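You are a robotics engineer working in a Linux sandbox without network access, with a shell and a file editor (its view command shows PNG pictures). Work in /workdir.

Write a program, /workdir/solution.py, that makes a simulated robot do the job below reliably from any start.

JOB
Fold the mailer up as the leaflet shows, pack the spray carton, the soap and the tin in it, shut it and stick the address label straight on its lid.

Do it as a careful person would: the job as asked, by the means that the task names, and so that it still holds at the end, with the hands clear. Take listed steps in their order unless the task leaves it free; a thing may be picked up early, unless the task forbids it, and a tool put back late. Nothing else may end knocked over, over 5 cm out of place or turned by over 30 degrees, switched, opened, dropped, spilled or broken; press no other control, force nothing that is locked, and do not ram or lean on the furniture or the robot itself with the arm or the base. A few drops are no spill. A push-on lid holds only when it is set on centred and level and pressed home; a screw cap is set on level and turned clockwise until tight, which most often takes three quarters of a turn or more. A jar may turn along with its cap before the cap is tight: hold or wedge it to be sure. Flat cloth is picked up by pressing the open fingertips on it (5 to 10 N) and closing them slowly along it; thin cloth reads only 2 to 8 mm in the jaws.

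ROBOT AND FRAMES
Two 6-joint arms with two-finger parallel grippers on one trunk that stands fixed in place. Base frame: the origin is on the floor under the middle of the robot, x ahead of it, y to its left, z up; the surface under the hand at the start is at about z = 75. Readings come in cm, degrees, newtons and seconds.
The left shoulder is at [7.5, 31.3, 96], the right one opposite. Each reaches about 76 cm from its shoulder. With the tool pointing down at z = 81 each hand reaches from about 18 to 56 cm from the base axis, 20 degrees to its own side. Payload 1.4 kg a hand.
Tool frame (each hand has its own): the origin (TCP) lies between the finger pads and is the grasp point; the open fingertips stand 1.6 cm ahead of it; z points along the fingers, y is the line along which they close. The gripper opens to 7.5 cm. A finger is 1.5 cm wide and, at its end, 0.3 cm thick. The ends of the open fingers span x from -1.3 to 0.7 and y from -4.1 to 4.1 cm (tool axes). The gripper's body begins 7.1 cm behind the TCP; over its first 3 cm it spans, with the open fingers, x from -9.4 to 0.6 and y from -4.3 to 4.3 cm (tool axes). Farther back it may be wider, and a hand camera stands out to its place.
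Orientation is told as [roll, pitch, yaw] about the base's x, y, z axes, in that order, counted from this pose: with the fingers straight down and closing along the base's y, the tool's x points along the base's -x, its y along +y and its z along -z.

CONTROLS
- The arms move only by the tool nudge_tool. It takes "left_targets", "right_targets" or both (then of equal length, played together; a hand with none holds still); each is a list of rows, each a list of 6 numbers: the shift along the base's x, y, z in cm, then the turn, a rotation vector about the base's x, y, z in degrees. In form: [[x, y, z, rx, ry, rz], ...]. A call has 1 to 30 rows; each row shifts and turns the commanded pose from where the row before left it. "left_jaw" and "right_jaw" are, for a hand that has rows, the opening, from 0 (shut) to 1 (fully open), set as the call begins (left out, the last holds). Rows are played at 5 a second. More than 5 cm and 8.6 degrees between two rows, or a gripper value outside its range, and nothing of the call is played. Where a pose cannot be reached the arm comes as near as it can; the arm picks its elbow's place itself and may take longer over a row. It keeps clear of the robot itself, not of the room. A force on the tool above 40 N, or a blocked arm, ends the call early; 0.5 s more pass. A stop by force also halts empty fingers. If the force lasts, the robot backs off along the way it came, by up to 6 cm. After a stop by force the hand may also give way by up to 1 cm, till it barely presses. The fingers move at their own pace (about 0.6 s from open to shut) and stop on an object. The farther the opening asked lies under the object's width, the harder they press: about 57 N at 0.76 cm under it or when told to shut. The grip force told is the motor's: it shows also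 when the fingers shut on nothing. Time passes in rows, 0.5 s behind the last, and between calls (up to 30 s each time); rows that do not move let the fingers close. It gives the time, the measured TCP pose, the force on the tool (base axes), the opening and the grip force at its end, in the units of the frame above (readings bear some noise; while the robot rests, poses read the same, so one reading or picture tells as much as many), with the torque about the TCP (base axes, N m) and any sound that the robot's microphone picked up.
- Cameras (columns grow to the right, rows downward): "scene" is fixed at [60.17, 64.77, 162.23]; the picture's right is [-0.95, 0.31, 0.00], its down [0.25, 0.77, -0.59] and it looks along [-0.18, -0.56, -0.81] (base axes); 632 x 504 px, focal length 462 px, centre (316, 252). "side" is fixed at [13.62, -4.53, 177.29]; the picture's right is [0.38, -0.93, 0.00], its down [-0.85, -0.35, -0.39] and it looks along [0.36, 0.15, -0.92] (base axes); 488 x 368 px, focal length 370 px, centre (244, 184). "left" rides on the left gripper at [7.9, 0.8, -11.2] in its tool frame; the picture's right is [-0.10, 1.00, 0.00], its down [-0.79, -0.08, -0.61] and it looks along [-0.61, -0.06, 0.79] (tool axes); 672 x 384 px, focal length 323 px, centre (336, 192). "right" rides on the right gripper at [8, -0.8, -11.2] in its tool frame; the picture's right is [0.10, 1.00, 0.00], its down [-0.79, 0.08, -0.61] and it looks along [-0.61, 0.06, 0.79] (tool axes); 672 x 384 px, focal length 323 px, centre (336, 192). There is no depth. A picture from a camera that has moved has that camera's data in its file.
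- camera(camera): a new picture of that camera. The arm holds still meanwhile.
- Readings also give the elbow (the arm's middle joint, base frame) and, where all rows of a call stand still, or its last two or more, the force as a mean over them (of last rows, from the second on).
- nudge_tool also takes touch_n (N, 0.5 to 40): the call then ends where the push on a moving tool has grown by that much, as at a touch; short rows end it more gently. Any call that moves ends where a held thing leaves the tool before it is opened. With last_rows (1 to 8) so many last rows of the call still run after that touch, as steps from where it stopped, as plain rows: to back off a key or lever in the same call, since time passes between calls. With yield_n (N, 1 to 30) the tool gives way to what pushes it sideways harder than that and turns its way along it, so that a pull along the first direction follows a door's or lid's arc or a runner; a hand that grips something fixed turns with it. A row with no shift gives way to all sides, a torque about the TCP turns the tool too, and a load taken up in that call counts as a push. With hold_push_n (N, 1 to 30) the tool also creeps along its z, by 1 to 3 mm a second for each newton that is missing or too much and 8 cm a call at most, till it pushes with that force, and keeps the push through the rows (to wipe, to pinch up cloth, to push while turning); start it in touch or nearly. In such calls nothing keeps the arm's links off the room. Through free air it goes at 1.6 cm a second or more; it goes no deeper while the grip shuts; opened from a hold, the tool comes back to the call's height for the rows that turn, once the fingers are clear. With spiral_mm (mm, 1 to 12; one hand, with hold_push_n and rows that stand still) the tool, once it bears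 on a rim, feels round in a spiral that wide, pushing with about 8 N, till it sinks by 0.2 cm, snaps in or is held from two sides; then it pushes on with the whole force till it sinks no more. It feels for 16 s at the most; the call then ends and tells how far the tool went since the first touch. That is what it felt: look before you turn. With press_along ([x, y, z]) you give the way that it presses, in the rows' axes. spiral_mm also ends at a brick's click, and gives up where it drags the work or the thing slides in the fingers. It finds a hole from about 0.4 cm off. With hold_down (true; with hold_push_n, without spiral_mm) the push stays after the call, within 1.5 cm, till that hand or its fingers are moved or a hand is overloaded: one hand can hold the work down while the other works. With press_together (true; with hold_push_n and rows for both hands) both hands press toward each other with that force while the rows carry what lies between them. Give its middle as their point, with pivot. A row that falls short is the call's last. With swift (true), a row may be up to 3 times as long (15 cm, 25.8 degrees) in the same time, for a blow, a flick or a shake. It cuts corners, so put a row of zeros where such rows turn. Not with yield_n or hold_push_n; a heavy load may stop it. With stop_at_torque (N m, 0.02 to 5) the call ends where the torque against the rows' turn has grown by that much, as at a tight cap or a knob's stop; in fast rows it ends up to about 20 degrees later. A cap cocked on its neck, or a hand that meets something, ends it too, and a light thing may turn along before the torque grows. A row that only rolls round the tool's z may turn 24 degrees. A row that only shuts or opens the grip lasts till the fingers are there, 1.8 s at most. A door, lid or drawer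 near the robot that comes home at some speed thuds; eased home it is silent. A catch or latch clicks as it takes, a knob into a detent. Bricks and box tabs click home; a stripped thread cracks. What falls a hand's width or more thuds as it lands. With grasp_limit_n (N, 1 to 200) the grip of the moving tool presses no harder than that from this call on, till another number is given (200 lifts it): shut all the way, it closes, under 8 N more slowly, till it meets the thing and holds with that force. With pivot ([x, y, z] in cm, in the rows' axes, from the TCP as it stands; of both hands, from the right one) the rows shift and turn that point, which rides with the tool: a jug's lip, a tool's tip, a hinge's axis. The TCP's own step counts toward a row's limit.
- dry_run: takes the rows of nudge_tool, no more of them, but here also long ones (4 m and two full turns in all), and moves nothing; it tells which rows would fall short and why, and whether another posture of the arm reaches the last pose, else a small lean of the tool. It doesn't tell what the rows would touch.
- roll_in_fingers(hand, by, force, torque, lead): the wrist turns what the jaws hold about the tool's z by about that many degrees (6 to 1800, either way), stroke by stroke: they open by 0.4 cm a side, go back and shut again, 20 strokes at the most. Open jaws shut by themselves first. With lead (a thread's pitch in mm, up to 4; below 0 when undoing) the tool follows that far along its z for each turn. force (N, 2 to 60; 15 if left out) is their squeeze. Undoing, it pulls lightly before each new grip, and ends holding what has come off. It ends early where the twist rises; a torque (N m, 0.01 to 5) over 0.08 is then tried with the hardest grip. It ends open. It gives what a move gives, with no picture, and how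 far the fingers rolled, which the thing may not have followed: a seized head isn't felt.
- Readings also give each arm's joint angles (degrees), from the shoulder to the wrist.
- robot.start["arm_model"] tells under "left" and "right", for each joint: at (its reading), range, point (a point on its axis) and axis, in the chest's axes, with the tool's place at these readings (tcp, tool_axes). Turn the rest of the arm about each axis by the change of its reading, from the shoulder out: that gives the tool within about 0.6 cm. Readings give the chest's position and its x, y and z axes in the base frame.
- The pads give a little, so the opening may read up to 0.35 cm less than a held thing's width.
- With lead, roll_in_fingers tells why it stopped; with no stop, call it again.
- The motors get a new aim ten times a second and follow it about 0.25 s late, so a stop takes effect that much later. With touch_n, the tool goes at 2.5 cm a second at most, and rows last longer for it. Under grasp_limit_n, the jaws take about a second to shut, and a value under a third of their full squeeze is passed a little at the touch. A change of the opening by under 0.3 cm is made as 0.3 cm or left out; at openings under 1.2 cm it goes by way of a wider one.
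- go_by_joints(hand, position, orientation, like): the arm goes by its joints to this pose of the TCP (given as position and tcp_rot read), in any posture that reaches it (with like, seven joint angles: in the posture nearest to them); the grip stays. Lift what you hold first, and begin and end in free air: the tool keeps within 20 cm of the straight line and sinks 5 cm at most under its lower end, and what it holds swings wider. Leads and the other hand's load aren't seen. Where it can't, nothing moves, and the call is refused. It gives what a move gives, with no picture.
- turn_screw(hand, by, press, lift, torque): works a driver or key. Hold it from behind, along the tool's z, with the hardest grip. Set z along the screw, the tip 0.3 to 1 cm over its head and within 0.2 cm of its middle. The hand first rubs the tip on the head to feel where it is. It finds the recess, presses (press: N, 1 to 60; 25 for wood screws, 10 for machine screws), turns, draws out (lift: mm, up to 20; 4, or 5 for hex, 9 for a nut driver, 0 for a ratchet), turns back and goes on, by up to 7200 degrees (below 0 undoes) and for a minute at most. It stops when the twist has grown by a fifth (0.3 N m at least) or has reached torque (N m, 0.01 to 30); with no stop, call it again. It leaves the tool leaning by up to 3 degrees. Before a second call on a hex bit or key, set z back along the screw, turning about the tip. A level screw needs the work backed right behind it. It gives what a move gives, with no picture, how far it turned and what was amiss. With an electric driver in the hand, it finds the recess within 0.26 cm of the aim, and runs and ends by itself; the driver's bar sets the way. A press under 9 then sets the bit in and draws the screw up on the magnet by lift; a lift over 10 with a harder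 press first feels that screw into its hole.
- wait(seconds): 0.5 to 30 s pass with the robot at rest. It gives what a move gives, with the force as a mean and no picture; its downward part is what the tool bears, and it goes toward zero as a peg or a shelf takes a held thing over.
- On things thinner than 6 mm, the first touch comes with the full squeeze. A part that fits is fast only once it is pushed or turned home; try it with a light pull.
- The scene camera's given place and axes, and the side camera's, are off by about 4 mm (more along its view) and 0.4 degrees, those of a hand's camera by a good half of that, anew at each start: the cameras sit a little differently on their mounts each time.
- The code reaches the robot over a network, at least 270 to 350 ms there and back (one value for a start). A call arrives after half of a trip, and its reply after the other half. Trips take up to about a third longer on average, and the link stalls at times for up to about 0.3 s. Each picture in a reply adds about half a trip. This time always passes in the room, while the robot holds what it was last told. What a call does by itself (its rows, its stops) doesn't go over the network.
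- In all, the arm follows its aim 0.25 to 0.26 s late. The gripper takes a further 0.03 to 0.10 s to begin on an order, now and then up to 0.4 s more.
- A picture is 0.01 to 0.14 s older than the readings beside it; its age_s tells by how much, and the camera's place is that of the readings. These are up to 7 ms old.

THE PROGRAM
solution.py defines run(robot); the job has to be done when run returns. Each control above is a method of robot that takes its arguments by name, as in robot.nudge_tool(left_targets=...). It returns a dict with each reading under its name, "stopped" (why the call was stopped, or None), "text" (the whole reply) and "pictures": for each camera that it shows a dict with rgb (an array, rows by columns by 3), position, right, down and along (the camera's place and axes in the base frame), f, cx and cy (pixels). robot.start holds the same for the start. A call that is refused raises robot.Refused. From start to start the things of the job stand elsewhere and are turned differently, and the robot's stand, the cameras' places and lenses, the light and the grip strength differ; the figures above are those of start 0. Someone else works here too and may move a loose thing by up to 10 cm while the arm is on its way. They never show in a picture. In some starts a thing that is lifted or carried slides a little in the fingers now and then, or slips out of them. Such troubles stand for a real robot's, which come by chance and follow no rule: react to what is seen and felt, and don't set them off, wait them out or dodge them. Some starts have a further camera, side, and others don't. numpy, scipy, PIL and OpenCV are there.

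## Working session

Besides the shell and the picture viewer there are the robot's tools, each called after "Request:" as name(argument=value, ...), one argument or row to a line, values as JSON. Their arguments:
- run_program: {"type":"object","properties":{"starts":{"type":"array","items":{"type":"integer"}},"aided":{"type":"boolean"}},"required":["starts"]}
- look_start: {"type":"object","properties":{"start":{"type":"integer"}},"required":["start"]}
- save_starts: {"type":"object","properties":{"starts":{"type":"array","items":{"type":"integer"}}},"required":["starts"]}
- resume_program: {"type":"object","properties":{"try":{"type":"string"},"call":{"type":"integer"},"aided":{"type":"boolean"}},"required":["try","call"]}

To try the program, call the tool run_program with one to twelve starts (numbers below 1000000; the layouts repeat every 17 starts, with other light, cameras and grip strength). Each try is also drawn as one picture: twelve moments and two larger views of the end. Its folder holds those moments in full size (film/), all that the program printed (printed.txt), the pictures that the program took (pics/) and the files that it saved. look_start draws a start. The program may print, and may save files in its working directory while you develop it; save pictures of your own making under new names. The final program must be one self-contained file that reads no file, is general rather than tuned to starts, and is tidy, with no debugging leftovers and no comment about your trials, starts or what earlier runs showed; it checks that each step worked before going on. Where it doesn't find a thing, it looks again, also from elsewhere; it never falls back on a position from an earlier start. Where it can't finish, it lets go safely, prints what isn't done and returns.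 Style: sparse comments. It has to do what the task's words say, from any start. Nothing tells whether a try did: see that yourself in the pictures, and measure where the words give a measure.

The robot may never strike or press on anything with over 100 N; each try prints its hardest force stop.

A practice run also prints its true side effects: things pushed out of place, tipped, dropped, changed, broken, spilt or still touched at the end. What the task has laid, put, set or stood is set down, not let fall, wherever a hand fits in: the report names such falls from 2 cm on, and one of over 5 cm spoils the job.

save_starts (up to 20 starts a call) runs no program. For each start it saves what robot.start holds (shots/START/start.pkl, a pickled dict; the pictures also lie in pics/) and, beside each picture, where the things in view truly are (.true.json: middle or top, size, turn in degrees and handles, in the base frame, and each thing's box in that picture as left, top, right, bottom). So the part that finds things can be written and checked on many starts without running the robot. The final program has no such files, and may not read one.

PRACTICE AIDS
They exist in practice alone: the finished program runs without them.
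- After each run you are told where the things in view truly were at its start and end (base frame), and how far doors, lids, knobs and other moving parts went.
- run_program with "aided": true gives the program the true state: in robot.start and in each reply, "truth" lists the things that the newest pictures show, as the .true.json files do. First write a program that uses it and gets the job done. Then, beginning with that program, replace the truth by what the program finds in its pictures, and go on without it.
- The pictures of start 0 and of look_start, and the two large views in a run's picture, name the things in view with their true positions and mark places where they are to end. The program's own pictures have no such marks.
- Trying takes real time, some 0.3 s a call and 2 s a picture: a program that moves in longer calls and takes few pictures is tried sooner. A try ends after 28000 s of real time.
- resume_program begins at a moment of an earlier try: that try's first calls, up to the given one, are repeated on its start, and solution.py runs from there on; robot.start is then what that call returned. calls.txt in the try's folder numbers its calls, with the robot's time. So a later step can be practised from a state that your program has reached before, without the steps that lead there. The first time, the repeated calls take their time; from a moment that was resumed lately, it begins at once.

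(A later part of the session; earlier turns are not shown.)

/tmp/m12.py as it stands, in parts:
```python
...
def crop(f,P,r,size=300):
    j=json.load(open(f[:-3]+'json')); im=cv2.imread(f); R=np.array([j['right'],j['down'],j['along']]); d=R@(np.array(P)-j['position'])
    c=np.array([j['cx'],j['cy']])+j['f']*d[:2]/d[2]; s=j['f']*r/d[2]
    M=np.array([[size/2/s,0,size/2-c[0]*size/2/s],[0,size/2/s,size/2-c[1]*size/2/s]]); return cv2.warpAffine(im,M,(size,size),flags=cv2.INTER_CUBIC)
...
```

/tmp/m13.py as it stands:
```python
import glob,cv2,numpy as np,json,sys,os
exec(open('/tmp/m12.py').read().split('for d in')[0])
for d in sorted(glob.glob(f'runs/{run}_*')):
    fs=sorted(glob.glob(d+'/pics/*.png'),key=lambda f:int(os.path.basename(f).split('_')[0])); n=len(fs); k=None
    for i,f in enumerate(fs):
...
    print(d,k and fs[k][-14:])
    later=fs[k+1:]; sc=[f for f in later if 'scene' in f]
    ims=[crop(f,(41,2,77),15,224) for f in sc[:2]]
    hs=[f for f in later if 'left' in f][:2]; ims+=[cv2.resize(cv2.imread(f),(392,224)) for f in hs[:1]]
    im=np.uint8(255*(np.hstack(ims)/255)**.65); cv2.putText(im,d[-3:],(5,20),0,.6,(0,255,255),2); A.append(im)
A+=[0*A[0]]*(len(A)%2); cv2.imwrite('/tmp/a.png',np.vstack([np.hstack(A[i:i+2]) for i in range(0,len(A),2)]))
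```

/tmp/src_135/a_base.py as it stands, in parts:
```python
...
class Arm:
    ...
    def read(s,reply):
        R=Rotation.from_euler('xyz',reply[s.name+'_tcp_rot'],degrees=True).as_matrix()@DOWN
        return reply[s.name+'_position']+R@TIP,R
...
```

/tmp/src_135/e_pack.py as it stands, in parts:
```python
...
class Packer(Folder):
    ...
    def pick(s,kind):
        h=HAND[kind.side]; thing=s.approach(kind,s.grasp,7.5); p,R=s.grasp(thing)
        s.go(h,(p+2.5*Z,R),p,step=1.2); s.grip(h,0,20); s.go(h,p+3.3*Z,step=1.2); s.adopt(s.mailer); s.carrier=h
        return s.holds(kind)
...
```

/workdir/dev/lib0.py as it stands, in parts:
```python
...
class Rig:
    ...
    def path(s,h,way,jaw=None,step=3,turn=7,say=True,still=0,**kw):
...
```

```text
start 386: the program ran to its end; ended at 1024 s after 593 calls; force stops 0; side effects: none; picture: runs/136_start386/film.png
truly, at the start (base frame, cm): mailer middle [28.2, 0.6, 75.1], turned -75.0 degrees; spray carton middle [36.5, 25.9, 75.9], turned -23.0 degrees; mailer inside top [28.6, 0.7, 75.3], turned -75.0 degrees; soap middle [49.7, -15.4, 75.8], turned 119.0 degrees; tin middle [35.9, 42.2, 75.8], turned 61.0 degrees; address label middle [35.2, -30.3, 82.5], turned -102.0 degrees; mailer right outer wall middle [31.6, -12.3, 75.1], turned to -0.0 degrees (shut 90.0, open 0.0); mailer right wall top middle [32.6, -15.9, 75.1], turned to 0.0 degrees (shut 90.0, open 0.0); mailer right back ear middle [39.9, -8.7, 75.1], turned to 0.0 degrees (shut 90.0, open 0.0); mailer right inner wall middle [33.5, -19.5, 75.1], turned to 0.0 degrees (shut 90.0, open 0.0); mailer right front ear middle [22.6, -13.3, 75.1], turned to -0.0 degrees (shut 90.0, open 0.0); mailer left back ear middle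 [33.7, 14.5, 75.1], turned to 0.0 degrees (shut 90.0, open 0.0); mailer left lid wing middle [42.7, 16.1, 75.1], turned to 0.0 degrees (shut 90.0, open 0.0); mailer left inner wall middle [22.8, 20.7, 75.1], turned to 0.0 degrees (shut 90.0, open 0.0); mailer left wall top middle [23.8, 17.1, 75.1], turned to 0.0 degrees (shut 90.0, open 0.0); mailer back wall middle [37.0, 2.9, 75.1], turned to -0.0 degrees (shut 90.0, open 0.0)
truly, at the end (base frame, cm): address label middle [40.7, -0.7, 82.0], turned -90.0 degrees; mailer right wall top middle [40.9, -8.5, 82.1], turned to 87.6 degrees (shut 90.0, open 0.0); mailer left wall top middle [40.4, 10.6, 82.1], turned to 86.6 degrees (shut 90.0, open 0.0); label feeder middle [39.4, -31.1, 78.7], turned -102.0 degrees; mailer right front ear middle [37.8, -8.5, 78.5], turned to 89.5 degrees (shut 90.0, open 0.0); mailer right outer wall middle [40.9, -8.8, 78.6], turned to 89.6 degrees (shut 90.0, open 0.0); mailer left front ear middle [37.2, 10.5, 78.5], turned to 89.5 degrees (shut 90.0, open 0.0); mailer right lid wing middle [41.1, -7.7, 79.3], turned to 89.2 degrees (shut 90.0, open 0.0); mailer left outer wall middle [40.4, 10.9, 78.6], turned to 89.6 degrees (shut 90.0, open 0.0); mailer right inner wall middle [40.9, -8.1, 78.7], turned to 91.8 degrees (shut 90.0, open 0.0); mailer left lid wing middle [40.6, 9.8, 79.3], turned to 89.2 degrees (shut 90.0, open 0.0); mailer left inner wall middle [40.4, 10.2, 78.7], turned to 92.8 degrees (shut 90.0, open 0.0); mailer lid middle [40.7, 1.1, 81.8], turned to 91.4 degrees (shut 90.0, open 0.0); mailer front wall middle [35.0, 0.9, 78.6], turned to 89.4 degrees (shut 90.0, open 0.0); mailer tuck flap middle [35.3, 0.9, 78.5], turned to 88.2 degrees (shut 90.0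, open 0.0); mailer back wall middle [46.3, 1.2, 78.6], turned to 91.0 degrees (shut 90.0, open 0.0)
truly, parts that move: mailer right outer wall turns from 90 (shut) to 0 (open) degrees: -0 at the start, -0 to 90.4 on the way, 89.6 at the end; mailer right wall top turns from 90 (shut) to 0 (open) degrees: 0 at the start, 0 to 99 on the way, 87.6 at the end; mailer right back ear turns from 90 (shut) to 0 (open) degrees: 0 at the start, -0.1 to 172 on the way, 89.5 at the end; mailer right inner wall turns from 90 (shut) to 0 (open) degrees: 0 at the start, 0 to 111.1 on the way, 91.8 at the end; mailer right front ear turns from 90 (shut) to 0 (open) degrees: -0 at the start, -2.3 to 172 on the way, 89.5 at the end; mailer left back ear turns from 90 (shut) to 0 (open) degrees: 0 at the start, -0.1 to 172 on the way, 89.5 at the end; mailer left lid wing turns from 90 (shut) to 0 (open) degrees: 0 at the start, 0 to 163.8 on the way, 89.2 at the end; mailer left inner wall turns from 90 (shut) to 0 (open) degrees: 0 at the start, 0 to 108.5 on the way, 92.8 at the end
The mailer is folded, packed, shut and labelled.

start 388: the program ran to its end; ended at 1041 s after 586 calls; force stops 0; side effects: none; picture: runs/136_start388/film.png
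truly, at the start (base frame, cm): mailer middle [37.9, 2.0, 75.1], turned -112.0 degrees; spray carton middle [50.5, 34.7, 75.9], turned 80.0 degrees; mailer inside top [38.3, 1.8, 75.3], turned -112.0 degrees; soap middle [38.9, -32.3, 75.8], turned 63.0 degrees; tin middle [60.3, 27.9, 75.8], turned -60.0 degrees; address label middle [54.1, -31.6, 82.5], turned -74.0 degrees; mailer front wall middle [29.5, 5.4, 75.1], turned to 0.0 degrees (shut 90.0, open 0.0); mailer left front ear middle [34.1, 16.5, 75.1], turned to -0.0 degrees (shut 90.0, open 0.0); mailer left outer wall middle [42.9, 14.3, 75.1], turned to -0.0 degrees (shut 90.0, open 0.0); mailer right front ear middle [25.2, -5.8, 75.1], turned to -0.0 degrees (shut 90.0, open 0.0); mailer right wall top middle [31.6, -13.9, 75.1], turned to 0.0 degrees (shut 90.0, open 0.0); mailer right outer wall middle [33.0, -10.4, 75.1], turned to -0.0 degrees (shut 90.0, open 0.0); mailer left wall top middle [44.3, 17.8, 75.1], turned to 0.0 degrees (shut 90.0, open 0.0); mailer right inner wall middle [30.2, -17.3, 75.1], turned to 0.0 degrees (shut 90.0, open 0.0); mailer left inner wall middle [45.7, 21.3, 75.1], turned to 0.0 degrees (shut 90.0, open 0.0); mailer left back ear middle [50.7, 9.8, 75.1], turned to 0.0 degrees (shut 90.0, open 0.0)
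truly, at the end (base frame, cm): address label middle [41.8, -0.9, 82.0], turned -93.0 degrees; mailer right wall top middle [41.2, -8.3, 82.1], turned to 89.0 degrees (shut 90.0, open 0.0); mailer left wall top middle [41.3, 10.7, 82.1], turned to 87.6 degrees (shut 90.0, open 0.0); mailer left front ear middle [38.1, 10.7, 78.5], turned to 89.6 degrees (shut 90.0, open 0.0); mailer right outer wall middle [41.2, -8.6, 78.6], turned to 89.6 degrees (shut 90.0, open 0.0); mailer left outer wall middle [41.3, 11.1, 78.6], turned to 89.6 degrees (shut 90.0, open 0.0); mailer right lid wing middle [41.3, -7.5, 79.3], turned to 89.2 degrees (shut 90.0, open 0.0); mailer left lid wing middle [41.5, 10.0, 79.3], turned to 89.2 degrees (shut 90.0, open 0.0); mailer right inner wall middle [41.2, -7.9, 78.7], turned to 90.4 degrees (shut 90.0, open 0.0); mailer left inner wall middle [41.3, 10.4, 78.7], turned to 91.8 degrees (shut 90.0, open 0.0); mailer lid middle [41.3, 1.2, 81.8], turned to 91.5 degrees (shut 90.0, open 0.0); mailer front wall middle [35.6, 1.3, 78.6], turned to 89.4 degrees (shut 90.0, open 0.0); mailer tuck flap middle [35.9, 1.3, 78.5], turned to 88.1 degrees (shut 90.0, open 0.0); mailer back wall middle [46.8, 1.2, 78.6], turned to 90.9 degrees (shut 90.0, open 0.0); label feeder middle [58.3, -30.5, 78.7], turned -74.0 degrees
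truly, parts that move: mailer front wall turns from 90 (shut) to 0 (open) degrees: 0 at the start, 0 to 134.6 on the way, 89.4 at the end; mailer left front ear turns from 90 (shut) to 0 (open) degrees: -0 at the start, -0.7 to 172 on the way, 89.6 at the end; mailer left outer wall turns from 90 (shut) to 0 (open) degrees: -0 at the start, -0 to 90.4 on the way, 89.6 at the end; mailer right front ear turns from 90 (shut) to 0 (open) degrees: -0 at the start, -1.5 to 172 on the way, 89.5 at the end; mailer right wall top turns from 90 (shut) to 0 (open) degrees: 0 at the start, 0 to 98.7 on the way, 89 at the end; mailer right outer wall turns from 90 (shut) to 0 (open) degrees: -0 at the start, -0 to 90.4 on the way, 89.6 at the end; mailer left wall top turns from 90 (shut) to 0 (open) degrees: 0 at the start, 0 to 97.8 on the way, 87.6 at the end; mailer right inner wall turns from 90 (shut) to 0 (open) degrees: 0 at the start, 0 to 107.7 on the way, 90.4 at the end
The mailer is folded, packed, shut and labelled.

start 391: the program ran to its end; ended at 990 s after 558 calls; force stops 0; side effects: none; picture: runs/136_start391/film.png
truly, at the start (base frame, cm): mailer middle [40.9, 7.9, 75.1], turned -83.0 degrees; spray carton middle [49.9, 41.5, 75.9], turned 58.0 degrees; mailer inside top [41.3, 7.9, 75.3], turned -83.0 degrees; soap middle [39.6, -22.9, 75.8], turned -104.0 degrees; tin middle [52.5, 30.7, 75.8], turned 67.0 degrees; address label middle [61.0, -28.2, 82.5], turned -57.0 degrees; mailer right front ear middle [33.5, -5.2, 75.1], turned to -0.0 degrees (shut 90.0, open 0.0); mailer front wall middle [31.9, 6.7, 75.1], turned to 0.0 degrees (shut 90.0, open 0.0); mailer right outer wall middle [42.5, -5.3, 75.1], turned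 to -0.0 degrees (shut 90.0, open 0.0); mailer right wall top middle [43.0, -9.1, 75.1], turned to 0.0 degrees (shut 90.0, open 0.0); mailer right inner wall middle [43.5, -12.8, 75.1], turned to 0.0 degrees (shut 90.0, open 0.0); mailer left front ear middle [30.5, 18.7, 75.1], turned to -0.0 degrees (shut 90.0, open 0.0); mailer right back ear middle [51.3, -2.9, 75.1], turned to 0.0 degrees (shut 90.0, open 0.0); mailer back wall middle [49.9, 9.0, 75.1], turned to -0.0 degrees (shut 90.0, open 0.0); mailer left outer wall middle [39.2, 21.1, 75.1], turned to -0.0 degrees (shut 90.0, open 0.0); mailer left inner wall middle [38.2, 28.5, 75.1], turned to 0.0 degrees (shut 90.0, open 0.0)
truly, at the end (base frame, cm): address label middle [40.9, -1.0, 82.0], turned -91.0 degrees; mailer right wall top middle [41.0, -8.6, 82.1], turned to 87.6 degrees (shut 90.0, open 0.0); mailer left wall top middle [41.3, 10.4, 82.1], turned to 87.2 degrees (shut 90.0, open 0.0); mailer right front ear middle [37.8, -8.5, 78.5], turned to 89.5 degrees (shut 90.0, open 0.0); mailer right outer wall middle [41.0, -8.9, 78.6], turned to 89.6 degrees (shut 90.0, open 0.0); mailer right lid wing middle [41.2, -7.8, 79.3], turned to 89.2 degrees (shut 90.0, open 0.0); mailer right inner wall middle [41.0, -8.2, 78.7], turned to 91.8 degrees (shut 90.0, open 0.0); mailer left outer wall middle [41.3, 10.8, 78.6], turned to 89.6 degrees (shut 90.0, open 0.0); mailer left lid wing middle [41.4, 9.7, 79.3], turned to 89.2 degrees (shut 90.0, open 0.0); mailer left inner wall middle [41.3, 10.1, 78.7], turned to 92.2 degrees (shut 90.0, open 0.0); mailer lid middle [41.2, 0.9, 81.8], turned to 91.4 degrees (shut 90.0, open 0.0); mailer front wall middle [35.5, 1.0, 78.6], turned to 89.3 degrees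 (shut 90.0, open 0.0); mailer tuck flap middle [35.8, 1.0, 78.5], turned to 88.2 degrees (shut 90.0, open 0.0); mailer back wall middle [46.7, 0.9, 78.6], turned to 91.0 degrees (shut 90.0, open 0.0); label feeder middle [64.6, -25.8, 78.7], turned -57.0 degrees
truly, parts that move: mailer right front ear turns from 90 (shut) to 0 (open) degrees: -0 at the start, -2 to 172 on the way, 89.5 at the end; mailer front wall turns from 90 (shut) to 0 (open) degrees: 0 at the start, 0 to 134.5 on the way, 89.3 at the end; mailer right outer wall turns from 90 (shut) to 0 (open) degrees: -0 at the start, -0.1 to 90.4 on the way, 89.6 at the end; mailer right wall top turns from 90 (shut) to 0 (open) degrees: 0 at the start, 0 to 95.5 on the way, 87.6 at the end; mailer right inner wall turns from 90 (shut) to 0 (open) degrees: 0 at the start, 0 to 111.2 on the way, 91.8 at the end; mailer left front ear turns from 90 (shut) to 0 (open) degrees: -0 at the start, -0.5 to 172 on the way, 89.5 at the end; mailer right back ear turns from 90 (shut) to 0 (open) degrees: 0 at the start, 0 to 172 on the way, 89.5 at the end; mailer back wall turns from 90 (shut) to 0 (open) degrees: -0 at the start, -0 to 92.4 on the way, 91 at the end
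The mailer is folded, packed, shut and labelled.

start 394: the program ran to its end; ended at 996 s after 565 calls; force stops 0; side effects: none; picture: runs/136_start394/film.png
truly, at the start (base frame, cm): mailer middle [40.2, 9.3, 75.1], turned -89.0 degrees; spray carton middle [42.0, 47.9, 75.9], turned -149.0 degrees; mailer inside top [40.6, 9.3, 75.3], turned -89.0 degrees; soap middle [31.4, -19.2, 75.8], turned 57.0 degrees; tin middle [29.3, 31.5, 75.8], turned 24.0 degrees; address label middle [54.8, -23.6, 82.5], turned -67.0 degrees; mailer left front ear middle [30.9, 21.1, 75.1], turned to -0.0 degrees (shut 90.0, open 0.0); mailer left outer wall middle [39.9, 22.6, 75.1], turned to -0.0 degrees (shut 90.0, open 0.0); mailer left wall top middle [39.8, 26.3, 75.1], turned to 0.0 degrees (shut 90.0, open 0.0); mailer front wall middle [31.1, 9.1, 75.1], turned to 0.0 degrees (shut 90.0, open 0.0); mailer left inner wall middle [39.7, 30.1, 75.1], turned to 0.0 degrees (shut 90.0, open 0.0); mailer right front ear middle [31.5, -2.9, 75.1], turned to -0.0 degrees (shut 90.0, open 0.0); mailer left back ear middle [48.9, 21.5, 75.1], turned to 0.0 degrees (shut 90.0, open 0.0); mailer right outer wall middle [40.5, -4.0, 75.1], turned to -0.0 degrees (shut 90.0, open 0.0); mailer right wall top middle [40.6, -7.8, 75.1], turned to 0.0 degrees (shut 90.0, open 0.0); mailer right inner wall middle [40.6, -11.5, 75.1], turned to 0.0 degrees (shut 90.0, open 0.0)
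truly, at the end (base frame, cm): address label middle [39.8, -1.3, 82.0], turned -91.0 degrees; mailer right wall top middle [40.2, -8.6, 82.1], turned to 88.6 degrees (shut 90.0, open 0.0); mailer left wall top middle [40.2, 10.5, 82.1], turned to 87.6 degrees (shut 90.0, open 0.0); mailer right front ear middle [37.0, -8.5, 78.5], turned to 89.5 degrees (shut 90.0, open 0.0); mailer left front ear middle [37.0, 10.5, 78.5], turned to 89.6 degrees (shut 90.0, open 0.0); mailer right outer wall middle [40.2, -8.9, 78.6], turned to 89.6 degrees (shut 90.0, open 0.0); mailer right lid wing middle [40.3, -7.8, 79.3], turned to 89.2 degrees (shut 90.0, open 0.0); mailer left outer wall middle [40.2, 10.8, 78.6], turned to 89.6 degrees (shut 90.0, open 0.0); mailer right inner wall middle [40.2, -8.2, 78.7], turned to 90.8 degrees (shut 90.0, open 0.0); mailer left lid wing middle [40.3, 9.7, 79.3], turned to 89.2 degrees (shut 90.0, open 0.0); mailer left inner wall middle [40.2, 10.1, 78.7], turned to 91.8 degrees (shut 90.0, open 0.0); mailer lid middle [40.2, 1.0, 81.8], turned to 91.3 degrees (shut 90.0, open 0.0); mailer front wall middle [34.5, 1.0, 78.6], turned to 89.3 degrees (shut 90.0, open 0.0); mailer tuck flap middle [34.8, 1.0, 78.5], turned to 88.3 degrees (shut 90.0, open 0.0); label feeder middle [58.7, -21.9, 78.7], turned -67.0 degrees; mailer back wall middle [45.8, 1.0, 78.6], turned to 91.1 degrees (shut 90.0, open 0.0)
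truly, parts that move: mailer left front ear turns from 90 (shut) to 0 (open) degrees: -0 at the start, -1.9 to 172 on the way, 89.6 at the end; mailer left outer wall turns from 90 (shut) to 0 (open) degrees: -0 at the start, -0 to 90.4 on the way, 89.6 at the end; mailer left wall top turns from 90 (shut) to 0 (open) degrees: 0 at the start, 0 to 97.8 on the way, 87.6 at the end; mailer front wall turns from 90 (shut) to 0 (open) degrees: 0 at the start, 0 to 135.5 on the way, 89.3 at the end; mailer left inner wall turns from 90 (shut) to 0 (open) degrees: 0 at the start, 0 to 110.6 on the way, 91.8 at the end; mailer right front ear turns from 90 (shut) to 0 (open) degrees: -0 at the start, -1.9 to 172 on the way, 89.5 at the end; mailer left back ear turns from 90 (shut) to 0 (open) degrees: 0 at the start, 0 to 172 on the way, 89.5 at the end; mailer right outer wall turns from 90 (shut) to 0 (open) degrees: -0 at the start, -0 to 90.4 on the way, 89.6 at the end
The mailer is folded, packed, shut and labelled.

start 400: the program ran to its end; ended at 1023 s after 579 calls; force stops 0; side effects: none; picture: runs/136_start400/film.png
truly, at the start (base frame, cm): mailer middle [29.5, 8.0, 75.1], turned -80.0 degrees; spray carton middle [58.8, 37.4, 75.9], turned 84.0 degrees; mailer inside top [29.9, 8.0, 75.3], turned -80.0 degrees; soap middle [49.3, -11.7, 75.8], turned -1.0 degrees; tin middle [39.8, 35.6, 75.8], turned -80.0 degrees; address label middle [39.6, -25.0, 82.5], turned -122.0 degrees; mailer right front ear middle [22.7, -5.4, 75.1], turned to -0.0 degrees (shut 90.0, open 0.0); mailer right outer wall middle [31.8, -5.2, 75.1], turned to -0.0 degrees (shut 90.0, open 0.0); mailer left back ear middle [36.4, 21.3, 75.1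], turned to 0.0 degrees (shut 90.0, open 0.0); mailer right wall top middle [32.4, -8.9, 75.1], turned to 0.0 degrees (shut 90.0, open 0.0); mailer left outer wall middle [27.3, 21.1, 75.1], turned to -0.0 degrees (shut 90.0, open 0.0); mailer left wall top middle [26.7, 24.8, 75.1], turned to 0.0 degrees (shut 90.0, open 0.0); mailer right inner wall middle [33.0, -12.6, 75.1], turned to 0.0 degrees (shut 90.0, open 0.0); mailer left inner wall middle [26.1, 28.5, 75.1], turned to 0.0 degrees (shut 90.0, open 0.0); mailer front wall middle [20.6, 6.4, 75.1], turned to 0.0 degrees (shut 90.0, open 0.0); mailer right back ear middle [40.4, -2.4, 75.1], turned to 0.0 degrees (shut 90.0, open 0.0)
truly, at the end (base frame, cm): address label middle [40.7, -0.9, 82.0], turned -90.0 degrees; mailer right wall top middle [40.5, -8.6, 82.1], turned to 88.4 degrees (shut 90.0, open 0.0); label feeder middle [43.2, -27.2, 78.7], turned -122.0 degrees; mailer left wall top middle [40.7, 10.4, 82.1], turned to 88.8 degrees (shut 90.0, open 0.0); mailer left front ear middle [37.6, 10.4, 78.5], turned to 89.6 degrees (shut 90.0, open 0.0); mailer right outer wall middle [40.5, -9.0, 78.6], turned to 89.6 degrees (shut 90.0, open 0.0); mailer right lid wing middle [40.7, -7.8, 79.3], turned to 89.2 degrees (shut 90.0, open 0.0); mailer left outer wall middle [40.7, 10.8, 78.6], turned to 89.6 degrees (shut 90.0, open 0.0); mailer right inner wall middle [40.5, -8.2, 78.7], turned to 91.0 degrees (shut 90.0, open 0.0); mailer left lid wing middle [40.9, 9.6, 79.3], turned to 89.2 degrees (shut 90.0, open 0.0); mailer left inner wall middle [40.7, 10.0, 78.7], turned to 90.6 degrees (shut 90.0, open 0.0); mailer lid middle [40.7, 0.9, 81.8], turned to 91.4 degrees (shut 90.0, open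 0.0); mailer front wall middle [34.9, 1.0, 78.6], turned to 89.4 degrees (shut 90.0, open 0.0); mailer tuck flap middle [35.2, 1.0, 78.5], turned to 88.2 degrees (shut 90.0, open 0.0); mailer back wall middle [46.2, 0.8, 78.6], turned to 91.0 degrees (shut 90.0, open 0.0); mailer leaflet middle [74.8, 13.2, 88.3], turned -90.0 degrees
truly, parts that move: mailer right front ear turns from 90 (shut) to 0 (open) degrees: -0 at the start, -3.1 to 172 on the way, 89.5 at the end; mailer right outer wall turns from 90 (shut) to 0 (open) degrees: -0 at the start, -0 to 90.4 on the way, 89.6 at the end; mailer left back ear turns from 90 (shut) to 0 (open) degrees: 0 at the start, -0.1 to 172 on the way, 89.5 at the end; mailer right wall top turns from 90 (shut) to 0 (open) degrees: 0 at the start, 0 to 98.7 on the way, 88.4 at the end; mailer left outer wall turns from 90 (shut) to 0 (open) degrees: -0 at the start, -0 to 90.5 on the way, 89.6 at the end; mailer left wall top turns from 90 (shut) to 0 (open) degrees: 0 at the start, 0 to 98.2 on the way, 88.8 at the end; mailer right inner wall turns from 90 (shut) to 0 (open) degrees: 0 at the start, 0 to 110.4 on the way, 91 at the end; mailer left inner wall turns from 90 (shut) to 0 (open) degrees: 0 at the start, 0 to 105.9 on the way, 90.6 at the end
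The mailer is folded, packed, shut and labelled.

start 401: the program ran to its end; ended at 1075 s after 603 calls; force stops 0; side effects: none; picture: runs/136_start401/film.png
truly, at the start (base frame, cm): mailer middle [29.0, 2.5, 75.1], turned -112.0 degrees; spray carton middle [53.5, 31.6, 75.9], turned 167.0 degrees; mailer inside top [29.3, 2.4, 75.3], turned -112.0 degrees; soap middle [21.7, -29.3, 75.8], turned 73.0 degrees; tin middle [26.9, 31.8, 75.8], turned 62.0 degrees; address label middle [36.8, -28.7, 82.5], turned -71.0 degrees; mailer right back ear middle [32.7, -12.0, 75.1], turned to 0.0 degrees (shut 90.0, open 0.0); mailer left outer wall middle [34.0, 14.8, 75.1], turned to -0.0 degrees (shut 90.0, open 0.0); mailer left wall top middle [35.4, 18.3, 75.1], turned to 0.0 degrees (shut 90.0, open 0.0); mailer left front ear middle [25.2, 17.0, 75.1], turned to -0.0 degrees (shut 90.0, open 0.0); mailer right outer wall middle [23.9, -9.8, 75.1], turned to -0.0 degrees (shut 90.0, open 0.0); mailer right wall top middle [22.5, -13.3, 75.1], turned to 0.0 degrees (shut 90.0, open 0.0); mailer right inner wall middle [21.1, -16.7, 75.1], turned to 0.0 degrees (shut 90.0, open 0.0); mailer left inner wall middle [36.8, 21.8, 75.1], turned to 0.0 degrees (shut 90.0, open 0.0); mailer right lid wing middle [41.4, -14.7, 75.1], turned to 0.0 degrees (shut 90.0, open 0.0); mailer left back ear middle [41.8, 10.2, 75.1], turned to 0.0 degrees (shut 90.0, open 0.0)
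truly, at the end (base frame, cm): address label middle [40.9, -1.1, 82.0], turned -90.0 degrees; label feeder middle [40.8, -27.3, 78.7], turned -71.0 degrees; mailer right wall top middle [40.6, -8.8, 82.1], turned to 89.0 degrees (shut 90.0, open 0.0); mailer left wall top middle [40.6, 10.2, 82.1], turned to 88.6 degrees (shut 90.0, open 0.0); mailer right outer wall middle [40.6, -9.1, 78.6], turned to 89.6 degrees (shut 90.0, open 0.0); mailer right lid wing middle [40.7, -8.0, 79.3], turned to 89.2 degrees (shut 90.0, open 0.0); mailer right inner wall middle [40.6, -8.4, 78.7], turned to 90.4 degrees (shut 90.0, open 0.0); mailer left outer wall middle [40.6, 10.6, 78.6], turned to 89.6 degrees (shut 90.0, open 0.0); mailer left lid wing middle [40.8, 9.5, 79.3], turned to 89.2 degrees (shut 90.0, open 0.0); mailer left inner wall middle [40.6, 9.9, 78.7], turned to 90.8 degrees (shut 90.0, open 0.0); mailer lid middle [40.6, 0.7, 81.8], turned to 91.5 degrees (shut 90.0, open 0.0); mailer front wall middle [34.9, 0.7, 78.6], turned to 89.4 degrees (shut 90.0, open 0.0); mailer tuck flap middle [35.2, 0.7, 78.5], turned to 88.1 degrees (shut 90.0, open 0.0); mailer back wall middle [46.2, 0.7, 78.6], turned to 90.9 degrees (shut 90.0, open 0.0); mailer leaflet middle [74.9, 14.1, 88.3], turned -89.0 degrees
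truly, parts that move: mailer right back ear turns from 90 (shut) to 0 (open) degrees: 0 at the start, -0.1 to 172 on the way, 89.5 at the end; mailer left outer wall turns from 90 (shut) to 0 (open) degrees: -0 at the start, -0 to 90.4 on the way, 89.6 at the end; mailer left wall top turns from 90 (shut) to 0 (open) degrees: 0 at the start, 0 to 97.8 on the way, 88.6 at the end; mailer left front ear turns from 90 (shut) to 0 (open) degrees: -0 at the start, -2.8 to 172 on the way, 89.5 at the end; mailer right outer wall turns from 90 (shut) to 0 (open) degrees: -0 at the start, -0 to 90.7 on the way, 89.6 at the end; mailer right wall top turns from 90 (shut) to 0 (open) degrees: 0 at the start, 0 to 98.5 on the way, 89 at the end; mailer right inner wall turns from 90 (shut) to 0 (open) degrees: 0 at the start, 0 to 110.4 on the way, 90.4 at the end; mailer left inner wall turns from 90 (shut) to 0 (open) degrees: 0 at the start, 0 to 111.3 on the way, 90.8 at the end
The mailer is folded, packed, shut and labelled.

start 402: the program ran to its end; ended at 1015 s after 587 calls; force stops 0; side effects: none; picture: runs/136_start402/film.png
truly, at the start (base frame, cm): mailer middle [29.4, 13.2, 75.1], turned -113.0 degrees; spray carton middle [47.5, 42.4, 75.9], turned -138.0 degrees; mailer inside top [29.7, 13.1, 75.3], turned -113.0 degrees; soap middle [23.1, -21.0, 75.8], turned -171.0 degrees; tin middle [49.0, 27.4, 75.8], turned -150.0 degrees; address label middle [37.8, -31.2, 82.5], turned -90.0 degrees; mailer right outer wall middle [24.1, 1.0, 75.1], turned to -0.0 degrees (shut 90.0, open 0.0); mailer right wall top middle [22.6, -2.4, 75.1], turned to 0.0 degrees (shut 90.0, open 0.0); mailer right back ear middle [32.8,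 -1.3, 75.1], turned to 0.0 degrees (shut 90.0, open 0.0); mailer right inner wall middle [21.1, -5.8, 75.1], turned to 0.0 degrees (shut 90.0, open 0.0); mailer right front ear middle [16.4, 5.8, 75.1], turned to -0.0 degrees (shut 90.0, open 0.0); mailer right lid wing middle [41.4, -4.3, 75.1], turned to 0.0 degrees (shut 90.0, open 0.0); mailer back wall middle [37.7, 9.6, 75.1], turned to -0.0 degrees (shut 90.0, open 0.0); mailer front wall middle [21.1, 16.9, 75.1], turned to 0.0 degrees (shut 90.0, open 0.0); mailer left front ear middle [25.9, 27.8, 75.1], turned to -0.0 degrees (shut 90.0, open 0.0); mailer lid middle [45.9, 6.1, 75.1], turned to -0.0 degrees (shut 90.0, open 0.0)
truly, at the end (base frame, cm): address label middle [40.5, -1.0, 82.0], turned -90.0 degrees; mailer right wall top middle [40.4, -8.7, 82.1], turned to 87.1 degrees (shut 90.0, open 0.0); mailer left wall top middle [40.6, 10.3, 82.1], turned to 88.2 degrees (shut 90.0, open 0.0); label feeder middle [42.1, -31.2, 78.7], turned -90.0 degrees; mailer left front ear middle [37.4, 10.3, 78.5], turned to 89.6 degrees (shut 90.0, open 0.0); mailer right outer wall middle [40.4, -9.1, 78.6], turned to 89.6 degrees (shut 90.0, open 0.0); mailer right lid wing middle [40.6, -8.0, 79.3], turned to 89.2 degrees (shut 90.0, open 0.0); mailer left outer wall middle [40.6, 10.6, 78.6], turned to 89.6 degrees (shut 90.0, open 0.0); mailer right inner wall middle [40.4, -8.4, 78.7], turned to 92.3 degrees (shut 90.0, open 0.0); mailer left lid wing middle [40.7, 9.5, 79.3], turned to 89.2 degrees (shut 90.0, open 0.0); mailer left inner wall middle [40.6, 9.9, 78.7], turned to 91.2 degrees (shut 90.0, open 0.0); mailer lid middle [40.5, 0.8, 81.8], turned to 91.5 degrees (shut 90.0, open 0.0);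 mailer front wall middle [34.8, 0.8, 78.6], turned to 89.4 degrees (shut 90.0, open 0.0); mailer tuck flap middle [35.1, 0.8, 78.5], turned to 88.1 degrees (shut 90.0, open 0.0); mailer back wall middle [46.1, 0.7, 78.6], turned to 90.9 degrees (shut 90.0, open 0.0)
truly, parts that move: mailer right outer wall turns from 90 (shut) to 0 (open) degrees: -0 at the start, -0 to 90.4 on the way, 89.6 at the end; mailer right wall top turns from 90 (shut) to 0 (open) degrees: 0 at the start, 0 to 97.1 on the way, 87.1 at the end; mailer right back ear turns from 90 (shut) to 0 (open) degrees: 0 at the start, -0.1 to 172 on the way, 89.5 at the end; mailer right inner wall turns from 90 (shut) to 0 (open) degrees: 0 at the start, 0 to 106.4 on the way, 92.3 at the end; mailer right front ear turns from 90 (shut) to 0 (open) degrees: -0 at the start, -1.9 to 172 on the way, 89.6 at the end; mailer right lid wing turns from 90 (shut) to 0 (open) degrees: 0 at the start, 0 to 163.5 on the way, 89.2 at the end; mailer back wall turns from 90 (shut) to 0 (open) degrees: -0 at the start, -0 to 92.4 on the way, 90.9 at the end; mailer front wall turns from 90 (shut) to 0 (open) degrees: 0 at the start, 0 to 135.4 on the way, 89.4 at the end
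The mailer is folded, packed, shut and labelled.

start 403: the program ran to its end; ended at 1082 s after 610 calls; force stops 1, the hardest at 40 N; side effects: none; picture: runs/136_start403/film.png
truly, at the start (base frame, cm): mailer middle [28.2, 0.6, 75.1], turned -75.0 degrees; spray carton middle [36.5, 25.9, 75.9], turned -23.0 degrees; mailer inside top [28.6, 0.7, 75.3], turned -75.0 degrees; soap middle [49.7, -15.4, 75.8], turned 119.0 degrees; tin middle [35.9, 42.2, 75.8], turned 61.0 degrees; address label middle [35.2, -30.3, 82.5], turned -102.0 degrees; mailer left back ear middle [33.7, 14.5, 75.1], turned to 0.0 degrees (shut 90.0, open 0.0); mailer front wall middle [19.4, -1.8, 75.1], turned to 0.0 degrees (shut 90.0, open 0.0); mailer right outer wall middle [31.6, -12.3, 75.1], turned to -0.0 degrees (shut 90.0, open 0.0); mailer right front ear middle [22.6, -13.3, 75.1], turned to -0.0 degrees (shut 90.0, open 0.0); mailer left lid wing middle [42.7, 16.1, 75.1], turned to 0.0 degrees (shut 90.0, open 0.0); mailer left wall top middle [23.8, 17.1, 75.1], turned to 0.0 degrees (shut 90.0, open 0.0); mailer right wall top middle [32.6, -15.9, 75.1], turned to 0.0 degrees (shut 90.0, open 0.0); mailer left outer wall middle [24.8, 13.4, 75.1], turned to -0.0 degrees (shut 90.0, open 0.0); mailer left inner wall middle [22.8, 20.7, 75.1], turned to 0.0 degrees (shut 90.0, open 0.0); mailer back wall middle [37.0, 2.9, 75.1], turned to -0.0 degrees (shut 90.0, open 0.0)
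truly, at the end (base frame, cm): address label middle [40.9, -1.4, 82.1], turned -90.0 degrees; mailer right wall top middle [41.1, -8.8, 82.1], turned to 88.7 degrees (shut 90.0, open 0.0); mailer left wall top middle [40.8, 10.2, 82.1], turned to 88.0 degrees (shut 90.0, open 0.0); label feeder middle [39.4, -31.1, 78.7], turned -102.0 degrees; mailer right front ear middle [37.9, -8.9, 78.5], turned to 89.5 degrees (shut 90.0, open 0.0); mailer right outer wall middle [41.1, -9.2, 78.6], turned to 89.6 degrees (shut 90.0, open 0.0); mailer right lid wing middle [41.3, -8.1, 79.3], turned to 89.2 degrees (shut 90.0, open 0.0); mailer left outer wall middle [40.8, 10.5, 78.6], turned to 89.6 degrees (shut 90.0, open 0.0); mailer right inner wall middle [41.1, -8.5, 78.7], turned to 90.7 degrees (shut 90.0, open 0.0); mailer left lid wing middle [41.0, 9.4, 79.3], turned to 89.2 degrees (shut 90.0, open 0.0); mailer left inner wall middle [40.8, 9.8, 78.7], turned to 91.4 degrees (shut 90.0, open 0.0); mailer lid middle [41.0, 0.7, 81.8], turned to 91.4 degrees (shut 90.0, open 0.0); mailer front wall middle [35.3, 0.6, 78.6], turned to 89.4 degrees (shut 90.0, open 0.0); mailer tuck flap middle [35.6, 0.6, 78.5], turned to 88.2 degrees (shut 90.0, open 0.0); mailer back wall middle [46.6, 0.8, 78.6], turned to 91.0 degrees (shut 90.0, open 0.0); mailer leaflet middle [69.2, 4.0, 88.3], turned -91.0 degrees
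truly, parts that move: mailer left back ear turns from 90 (shut) to 0 (open) degrees: 0 at the start, -0.1 to 172 on the way, 89.5 at the end; mailer front wall turns from 90 (shut) to 0 (open) degrees: 0 at the start, 0 to 133.8 on the way, 89.4 at the end; mailer right outer wall turns from 90 (shut) to 0 (open) degrees: -0 at the start, -0 to 90.7 on the way, 89.6 at the end; mailer right front ear turns from 90 (shut) to 0 (open) degrees: -0 at the start, -1.7 to 172 on the way, 89.5 at the end; mailer left lid wing turns from 90 (shut) to 0 (open) degrees: 0 at the start, -3.7 to 163.7 on the way, 89.2 at the end; mailer left wall top turns from 90 (shut) to 0 (open) degrees: 0 at the start, -1 to 97.8 on the way, 88 at the end; mailer right wall top turns from 90 (shut) to 0 (open) degrees: 0 at the start, 0 to 98.1 on the way, 88.7 at the end; mailer left outer wall turns from 90 (shut) to 0 (open) degrees: -0 at the start, -0 to 90.4 on the way, 89.6 at the end
The mailer is folded, packed, shut and labelled.

start 405: the program ran to its end; ended at 1024 s after 569 calls; force stops 0; side effects: none; picture: runs/136_start405/film.png
truly, at the start (base frame, cm): mailer middle [37.9, 2.0, 75.1], turned -112.0 degrees; spray carton middle [50.5, 34.7, 75.9], turned 80.0 degrees; mailer inside top [38.3, 1.8, 75.3], turned -112.0 degrees; soap middle [38.9, -32.3, 75.8], turned 63.0 degrees; tin middle [60.3, 27.9, 75.8], turned -60.0 degrees; address label middle [54.1, -31.6, 82.5], turned -74.0 degrees; mailer right outer wall middle [33.0, -10.4, 75.1], turned to -0.0 degrees (shut 90.0, open 0.0); mailer right wall top middle [31.6, -13.9, 75.1], turned to 0.0 degrees (shut 90.0, open 0.0); mailer right inner wall middle [30.2, -17.3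, 75.1], turned to 0.0 degrees (shut 90.0, open 0.0); mailer right front ear middle [25.2, -5.8, 75.1], turned to -0.0 degrees (shut 90.0, open 0.0); mailer right back ear middle [41.8, -12.5, 75.1], turned to 0.0 degrees (shut 90.0, open 0.0); mailer front wall middle [29.5, 5.4, 75.1], turned to 0.0 degrees (shut 90.0, open 0.0); mailer back wall middle [46.4, -1.4, 75.1], turned to -0.0 degrees (shut 90.0, open 0.0); mailer right lid wing middle [50.5, -15.2, 75.1], turned to 0.0 degrees (shut 90.0, open 0.0); mailer lid middle [54.7, -4.7, 75.1], turned to -0.0 degrees (shut 90.0, open 0.0); mailer left front ear middle [34.1, 16.5, 75.1], turned to -0.0 degrees (shut 90.0, open 0.0)
truly, at the end (base frame, cm): address label middle [40.5, -1.7, 82.0], turned -92.0 degrees; mailer right wall top middle [40.2, -9.2, 82.1], turned to 89.1 degrees (shut 90.0, open 0.0); mailer left wall top middle [40.7, 9.9, 82.1], turned to 87.8 degrees (shut 90.0, open 0.0); mailer left front ear middle [37.5, 9.9, 78.5], turned to 89.6 degrees (shut 90.0, open 0.0); mailer right outer wall middle [40.2, -9.5, 78.6], turned to 89.6 degrees (shut 90.0, open 0.0); mailer right lid wing middle [40.4, -8.4, 79.3], turned to 89.2 degrees (shut 90.0, open 0.0); mailer left outer wall middle [40.7, 10.2, 78.6], turned to 89.6 degrees (shut 90.0, open 0.0); mailer right inner wall middle [40.3, -8.8, 78.7], turned to 90.3 degrees (shut 90.0, open 0.0); mailer left lid wing middle [40.8, 9.1, 79.3], turned to 89.6 degrees (shut 90.0, open 0.0); mailer left inner wall middle [40.7, 9.5, 78.7], turned to 91.6 degrees (shut 90.0, open 0.0); mailer lid middle [40.5, 0.4, 81.8], turned to 91.4 degrees (shut 90.0, open 0.0); mailer front wall middle [34.8, 0.5, 78.6], turned to 89.3 degrees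 (shut 90.0, open 0.0); mailer tuck flap middle [35.1, 0.5, 78.5], turned to 88.3 degrees (shut 90.0, open 0.0); mailer back wall middle [46.0, 0.2, 78.6], turned to 91.0 degrees (shut 90.0, open 0.0); label feeder middle [58.3, -30.5, 78.7], turned -74.0 degrees
truly, parts that move: mailer right outer wall turns from 90 (shut) to 0 (open) degrees: -0 at the start, -0 to 90.4 on the way, 89.6 at the end; mailer right wall top turns from 90 (shut) to 0 (open) degrees: 0 at the start, 0 to 98.1 on the way, 89.1 at the end; mailer right inner wall turns from 90 (shut) to 0 (open) degrees: 0 at the start, 0 to 108.7 on the way, 90.3 at the end; mailer right front ear turns from 90 (shut) to 0 (open) degrees: -0 at the start, -1.8 to 172 on the way, 89.6 at the end; mailer right back ear turns from 90 (shut) to 0 (open) degrees: 0 at the start, 0 to 172 on the way, 89.5 at the end; mailer front wall turns from 90 (shut) to 0 (open) degrees: 0 at the start, 0 to 134.8 on the way, 89.3 at the end; mailer back wall turns from 90 (shut) to 0 (open) degrees: -0 at the start, -0 to 92.5 on the way, 91 at the end; mailer right lid wing turns from 90 (shut) to 0 (open) degrees: 0 at the start, 0 to 164.1 on the way, 89.2 at the end
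The mailer is folded, packed, shut and labelled.
```

```bash
cd /workdir; rm -f /tmp/a.png /tmp/b.png; python3 /tmp/m12.py 136; python3 /tmp/m13.py 136 | wc -l; python3 -c "
import cv2
for f in 'ab':
    im=cv2.imread(f'/tmp/{f}.png'); cv2.imwrite(f'/tmp/{f}.png',cv2.resize(im,None,fx=.85,fy=.85,interpolation=cv2.INTER_AREA))"; cmp solution.py /tmp/sol_135.py && cmp solution.py runs/136_start405/solution.py && echo same; grep -vE 'camera$|nudge_tool$|wait$' runs/136_start403/calls.txt | head -5
```

```text
12
same
```

View /tmp/a.png

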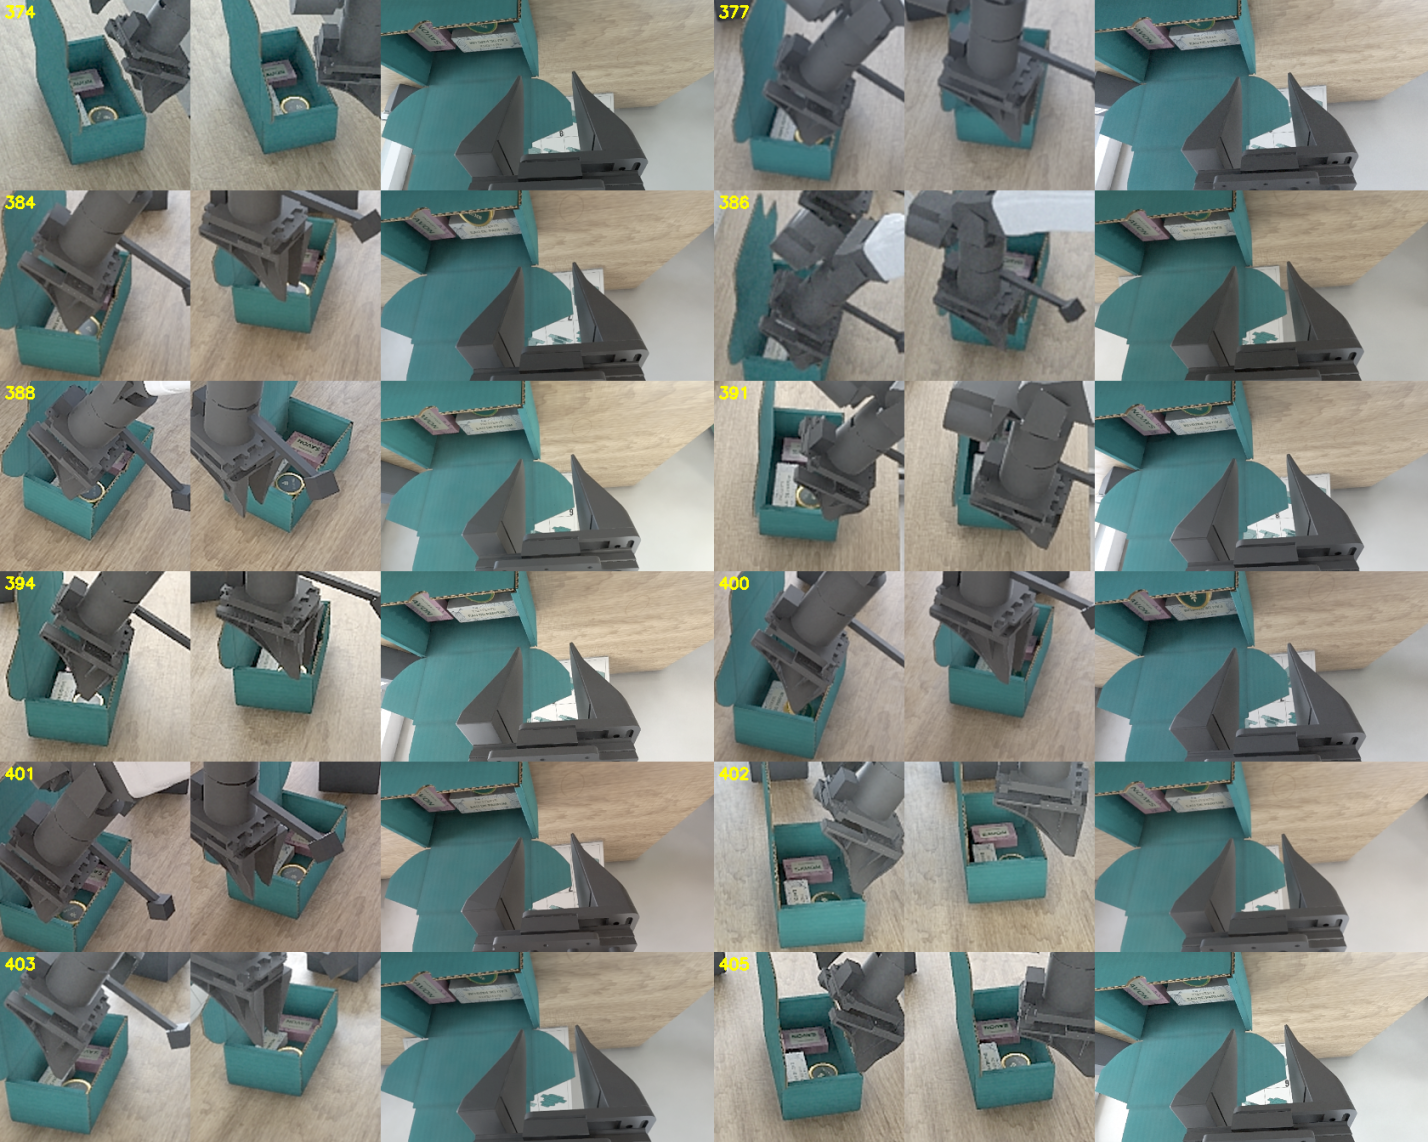

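View /tmp/b.png

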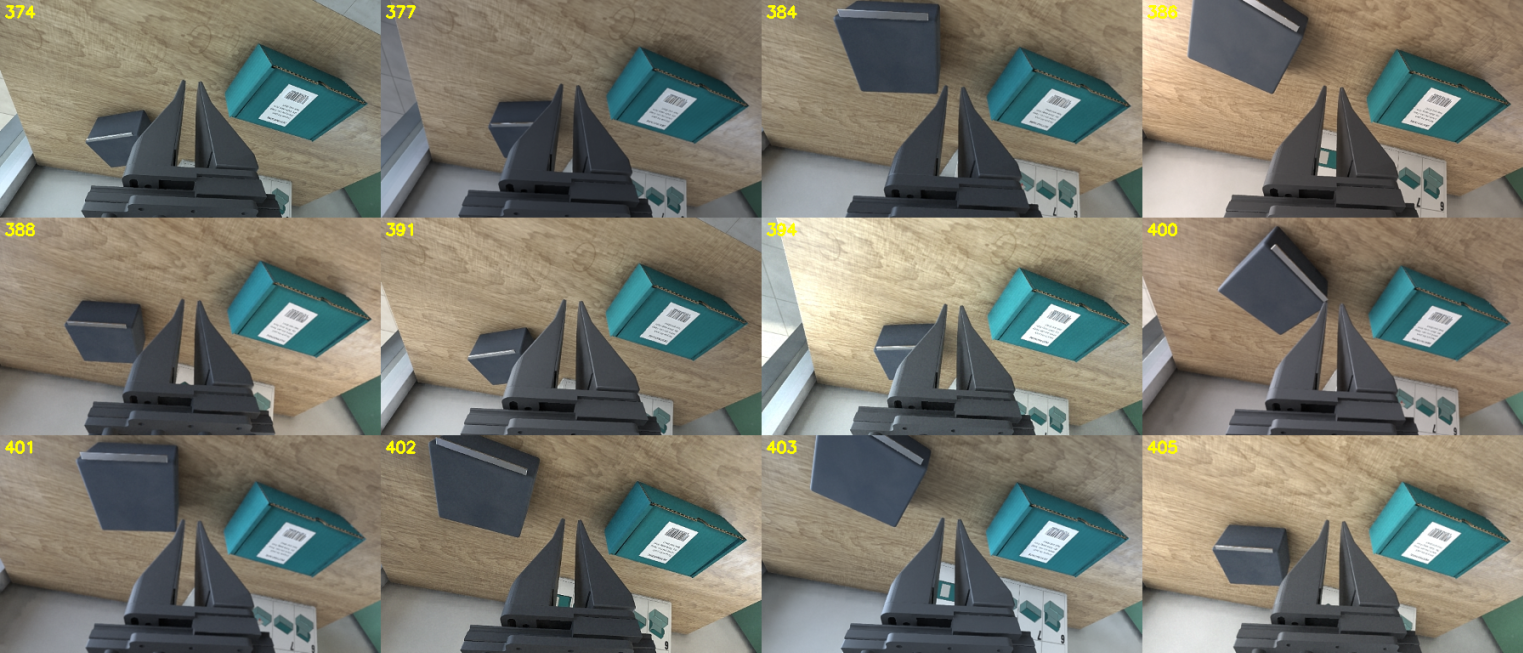

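```bash
cd /workdir; cat > /tmp/m14.py <<'E'
import glob,cv2,numpy as np,json,sys,os
exec(open('/tmp/m12.py').read().split('for d in')[0])
for d in ('runs/136_start384','runs/136_start400'):
    fs=sorted(glob.glob(d+'/pics/*.png'),key=lambda f:int(os.path.basename(f).split('_')[0])); n=len(fs)
    for i,f in enumerate(fs):
        if 'left' not in f or i<.5*n: continue
        im=cv2.imread(f)[110:220,280:400,::-1].astype('f4'); gold=((im[...,0]-im[...,2])/(im.mean(-1)+10)>.6)
        if gold.sum()>400 and json.load(open(f[:-3]+"json"))["position"][1]<25: k=i
    later=fs[k+1:]; pick=[f for f in later if 'left' in f][:2]+[f for f in later if 'right' in f][:2]
    A.append(np.hstack([np.uint8(255*(crop(f,(41,8 if i<1 else 2,77),10,330)/255)**.6) for i,f in ((0,pick[0]),(1,pick[1]),(0,pick[2]),(1,pick[3]))]))
cv2.imwrite('/tmp/a.png',np.vstack(A))
E
python3 /tmp/m14.py 136
```

```text
(no output)
```

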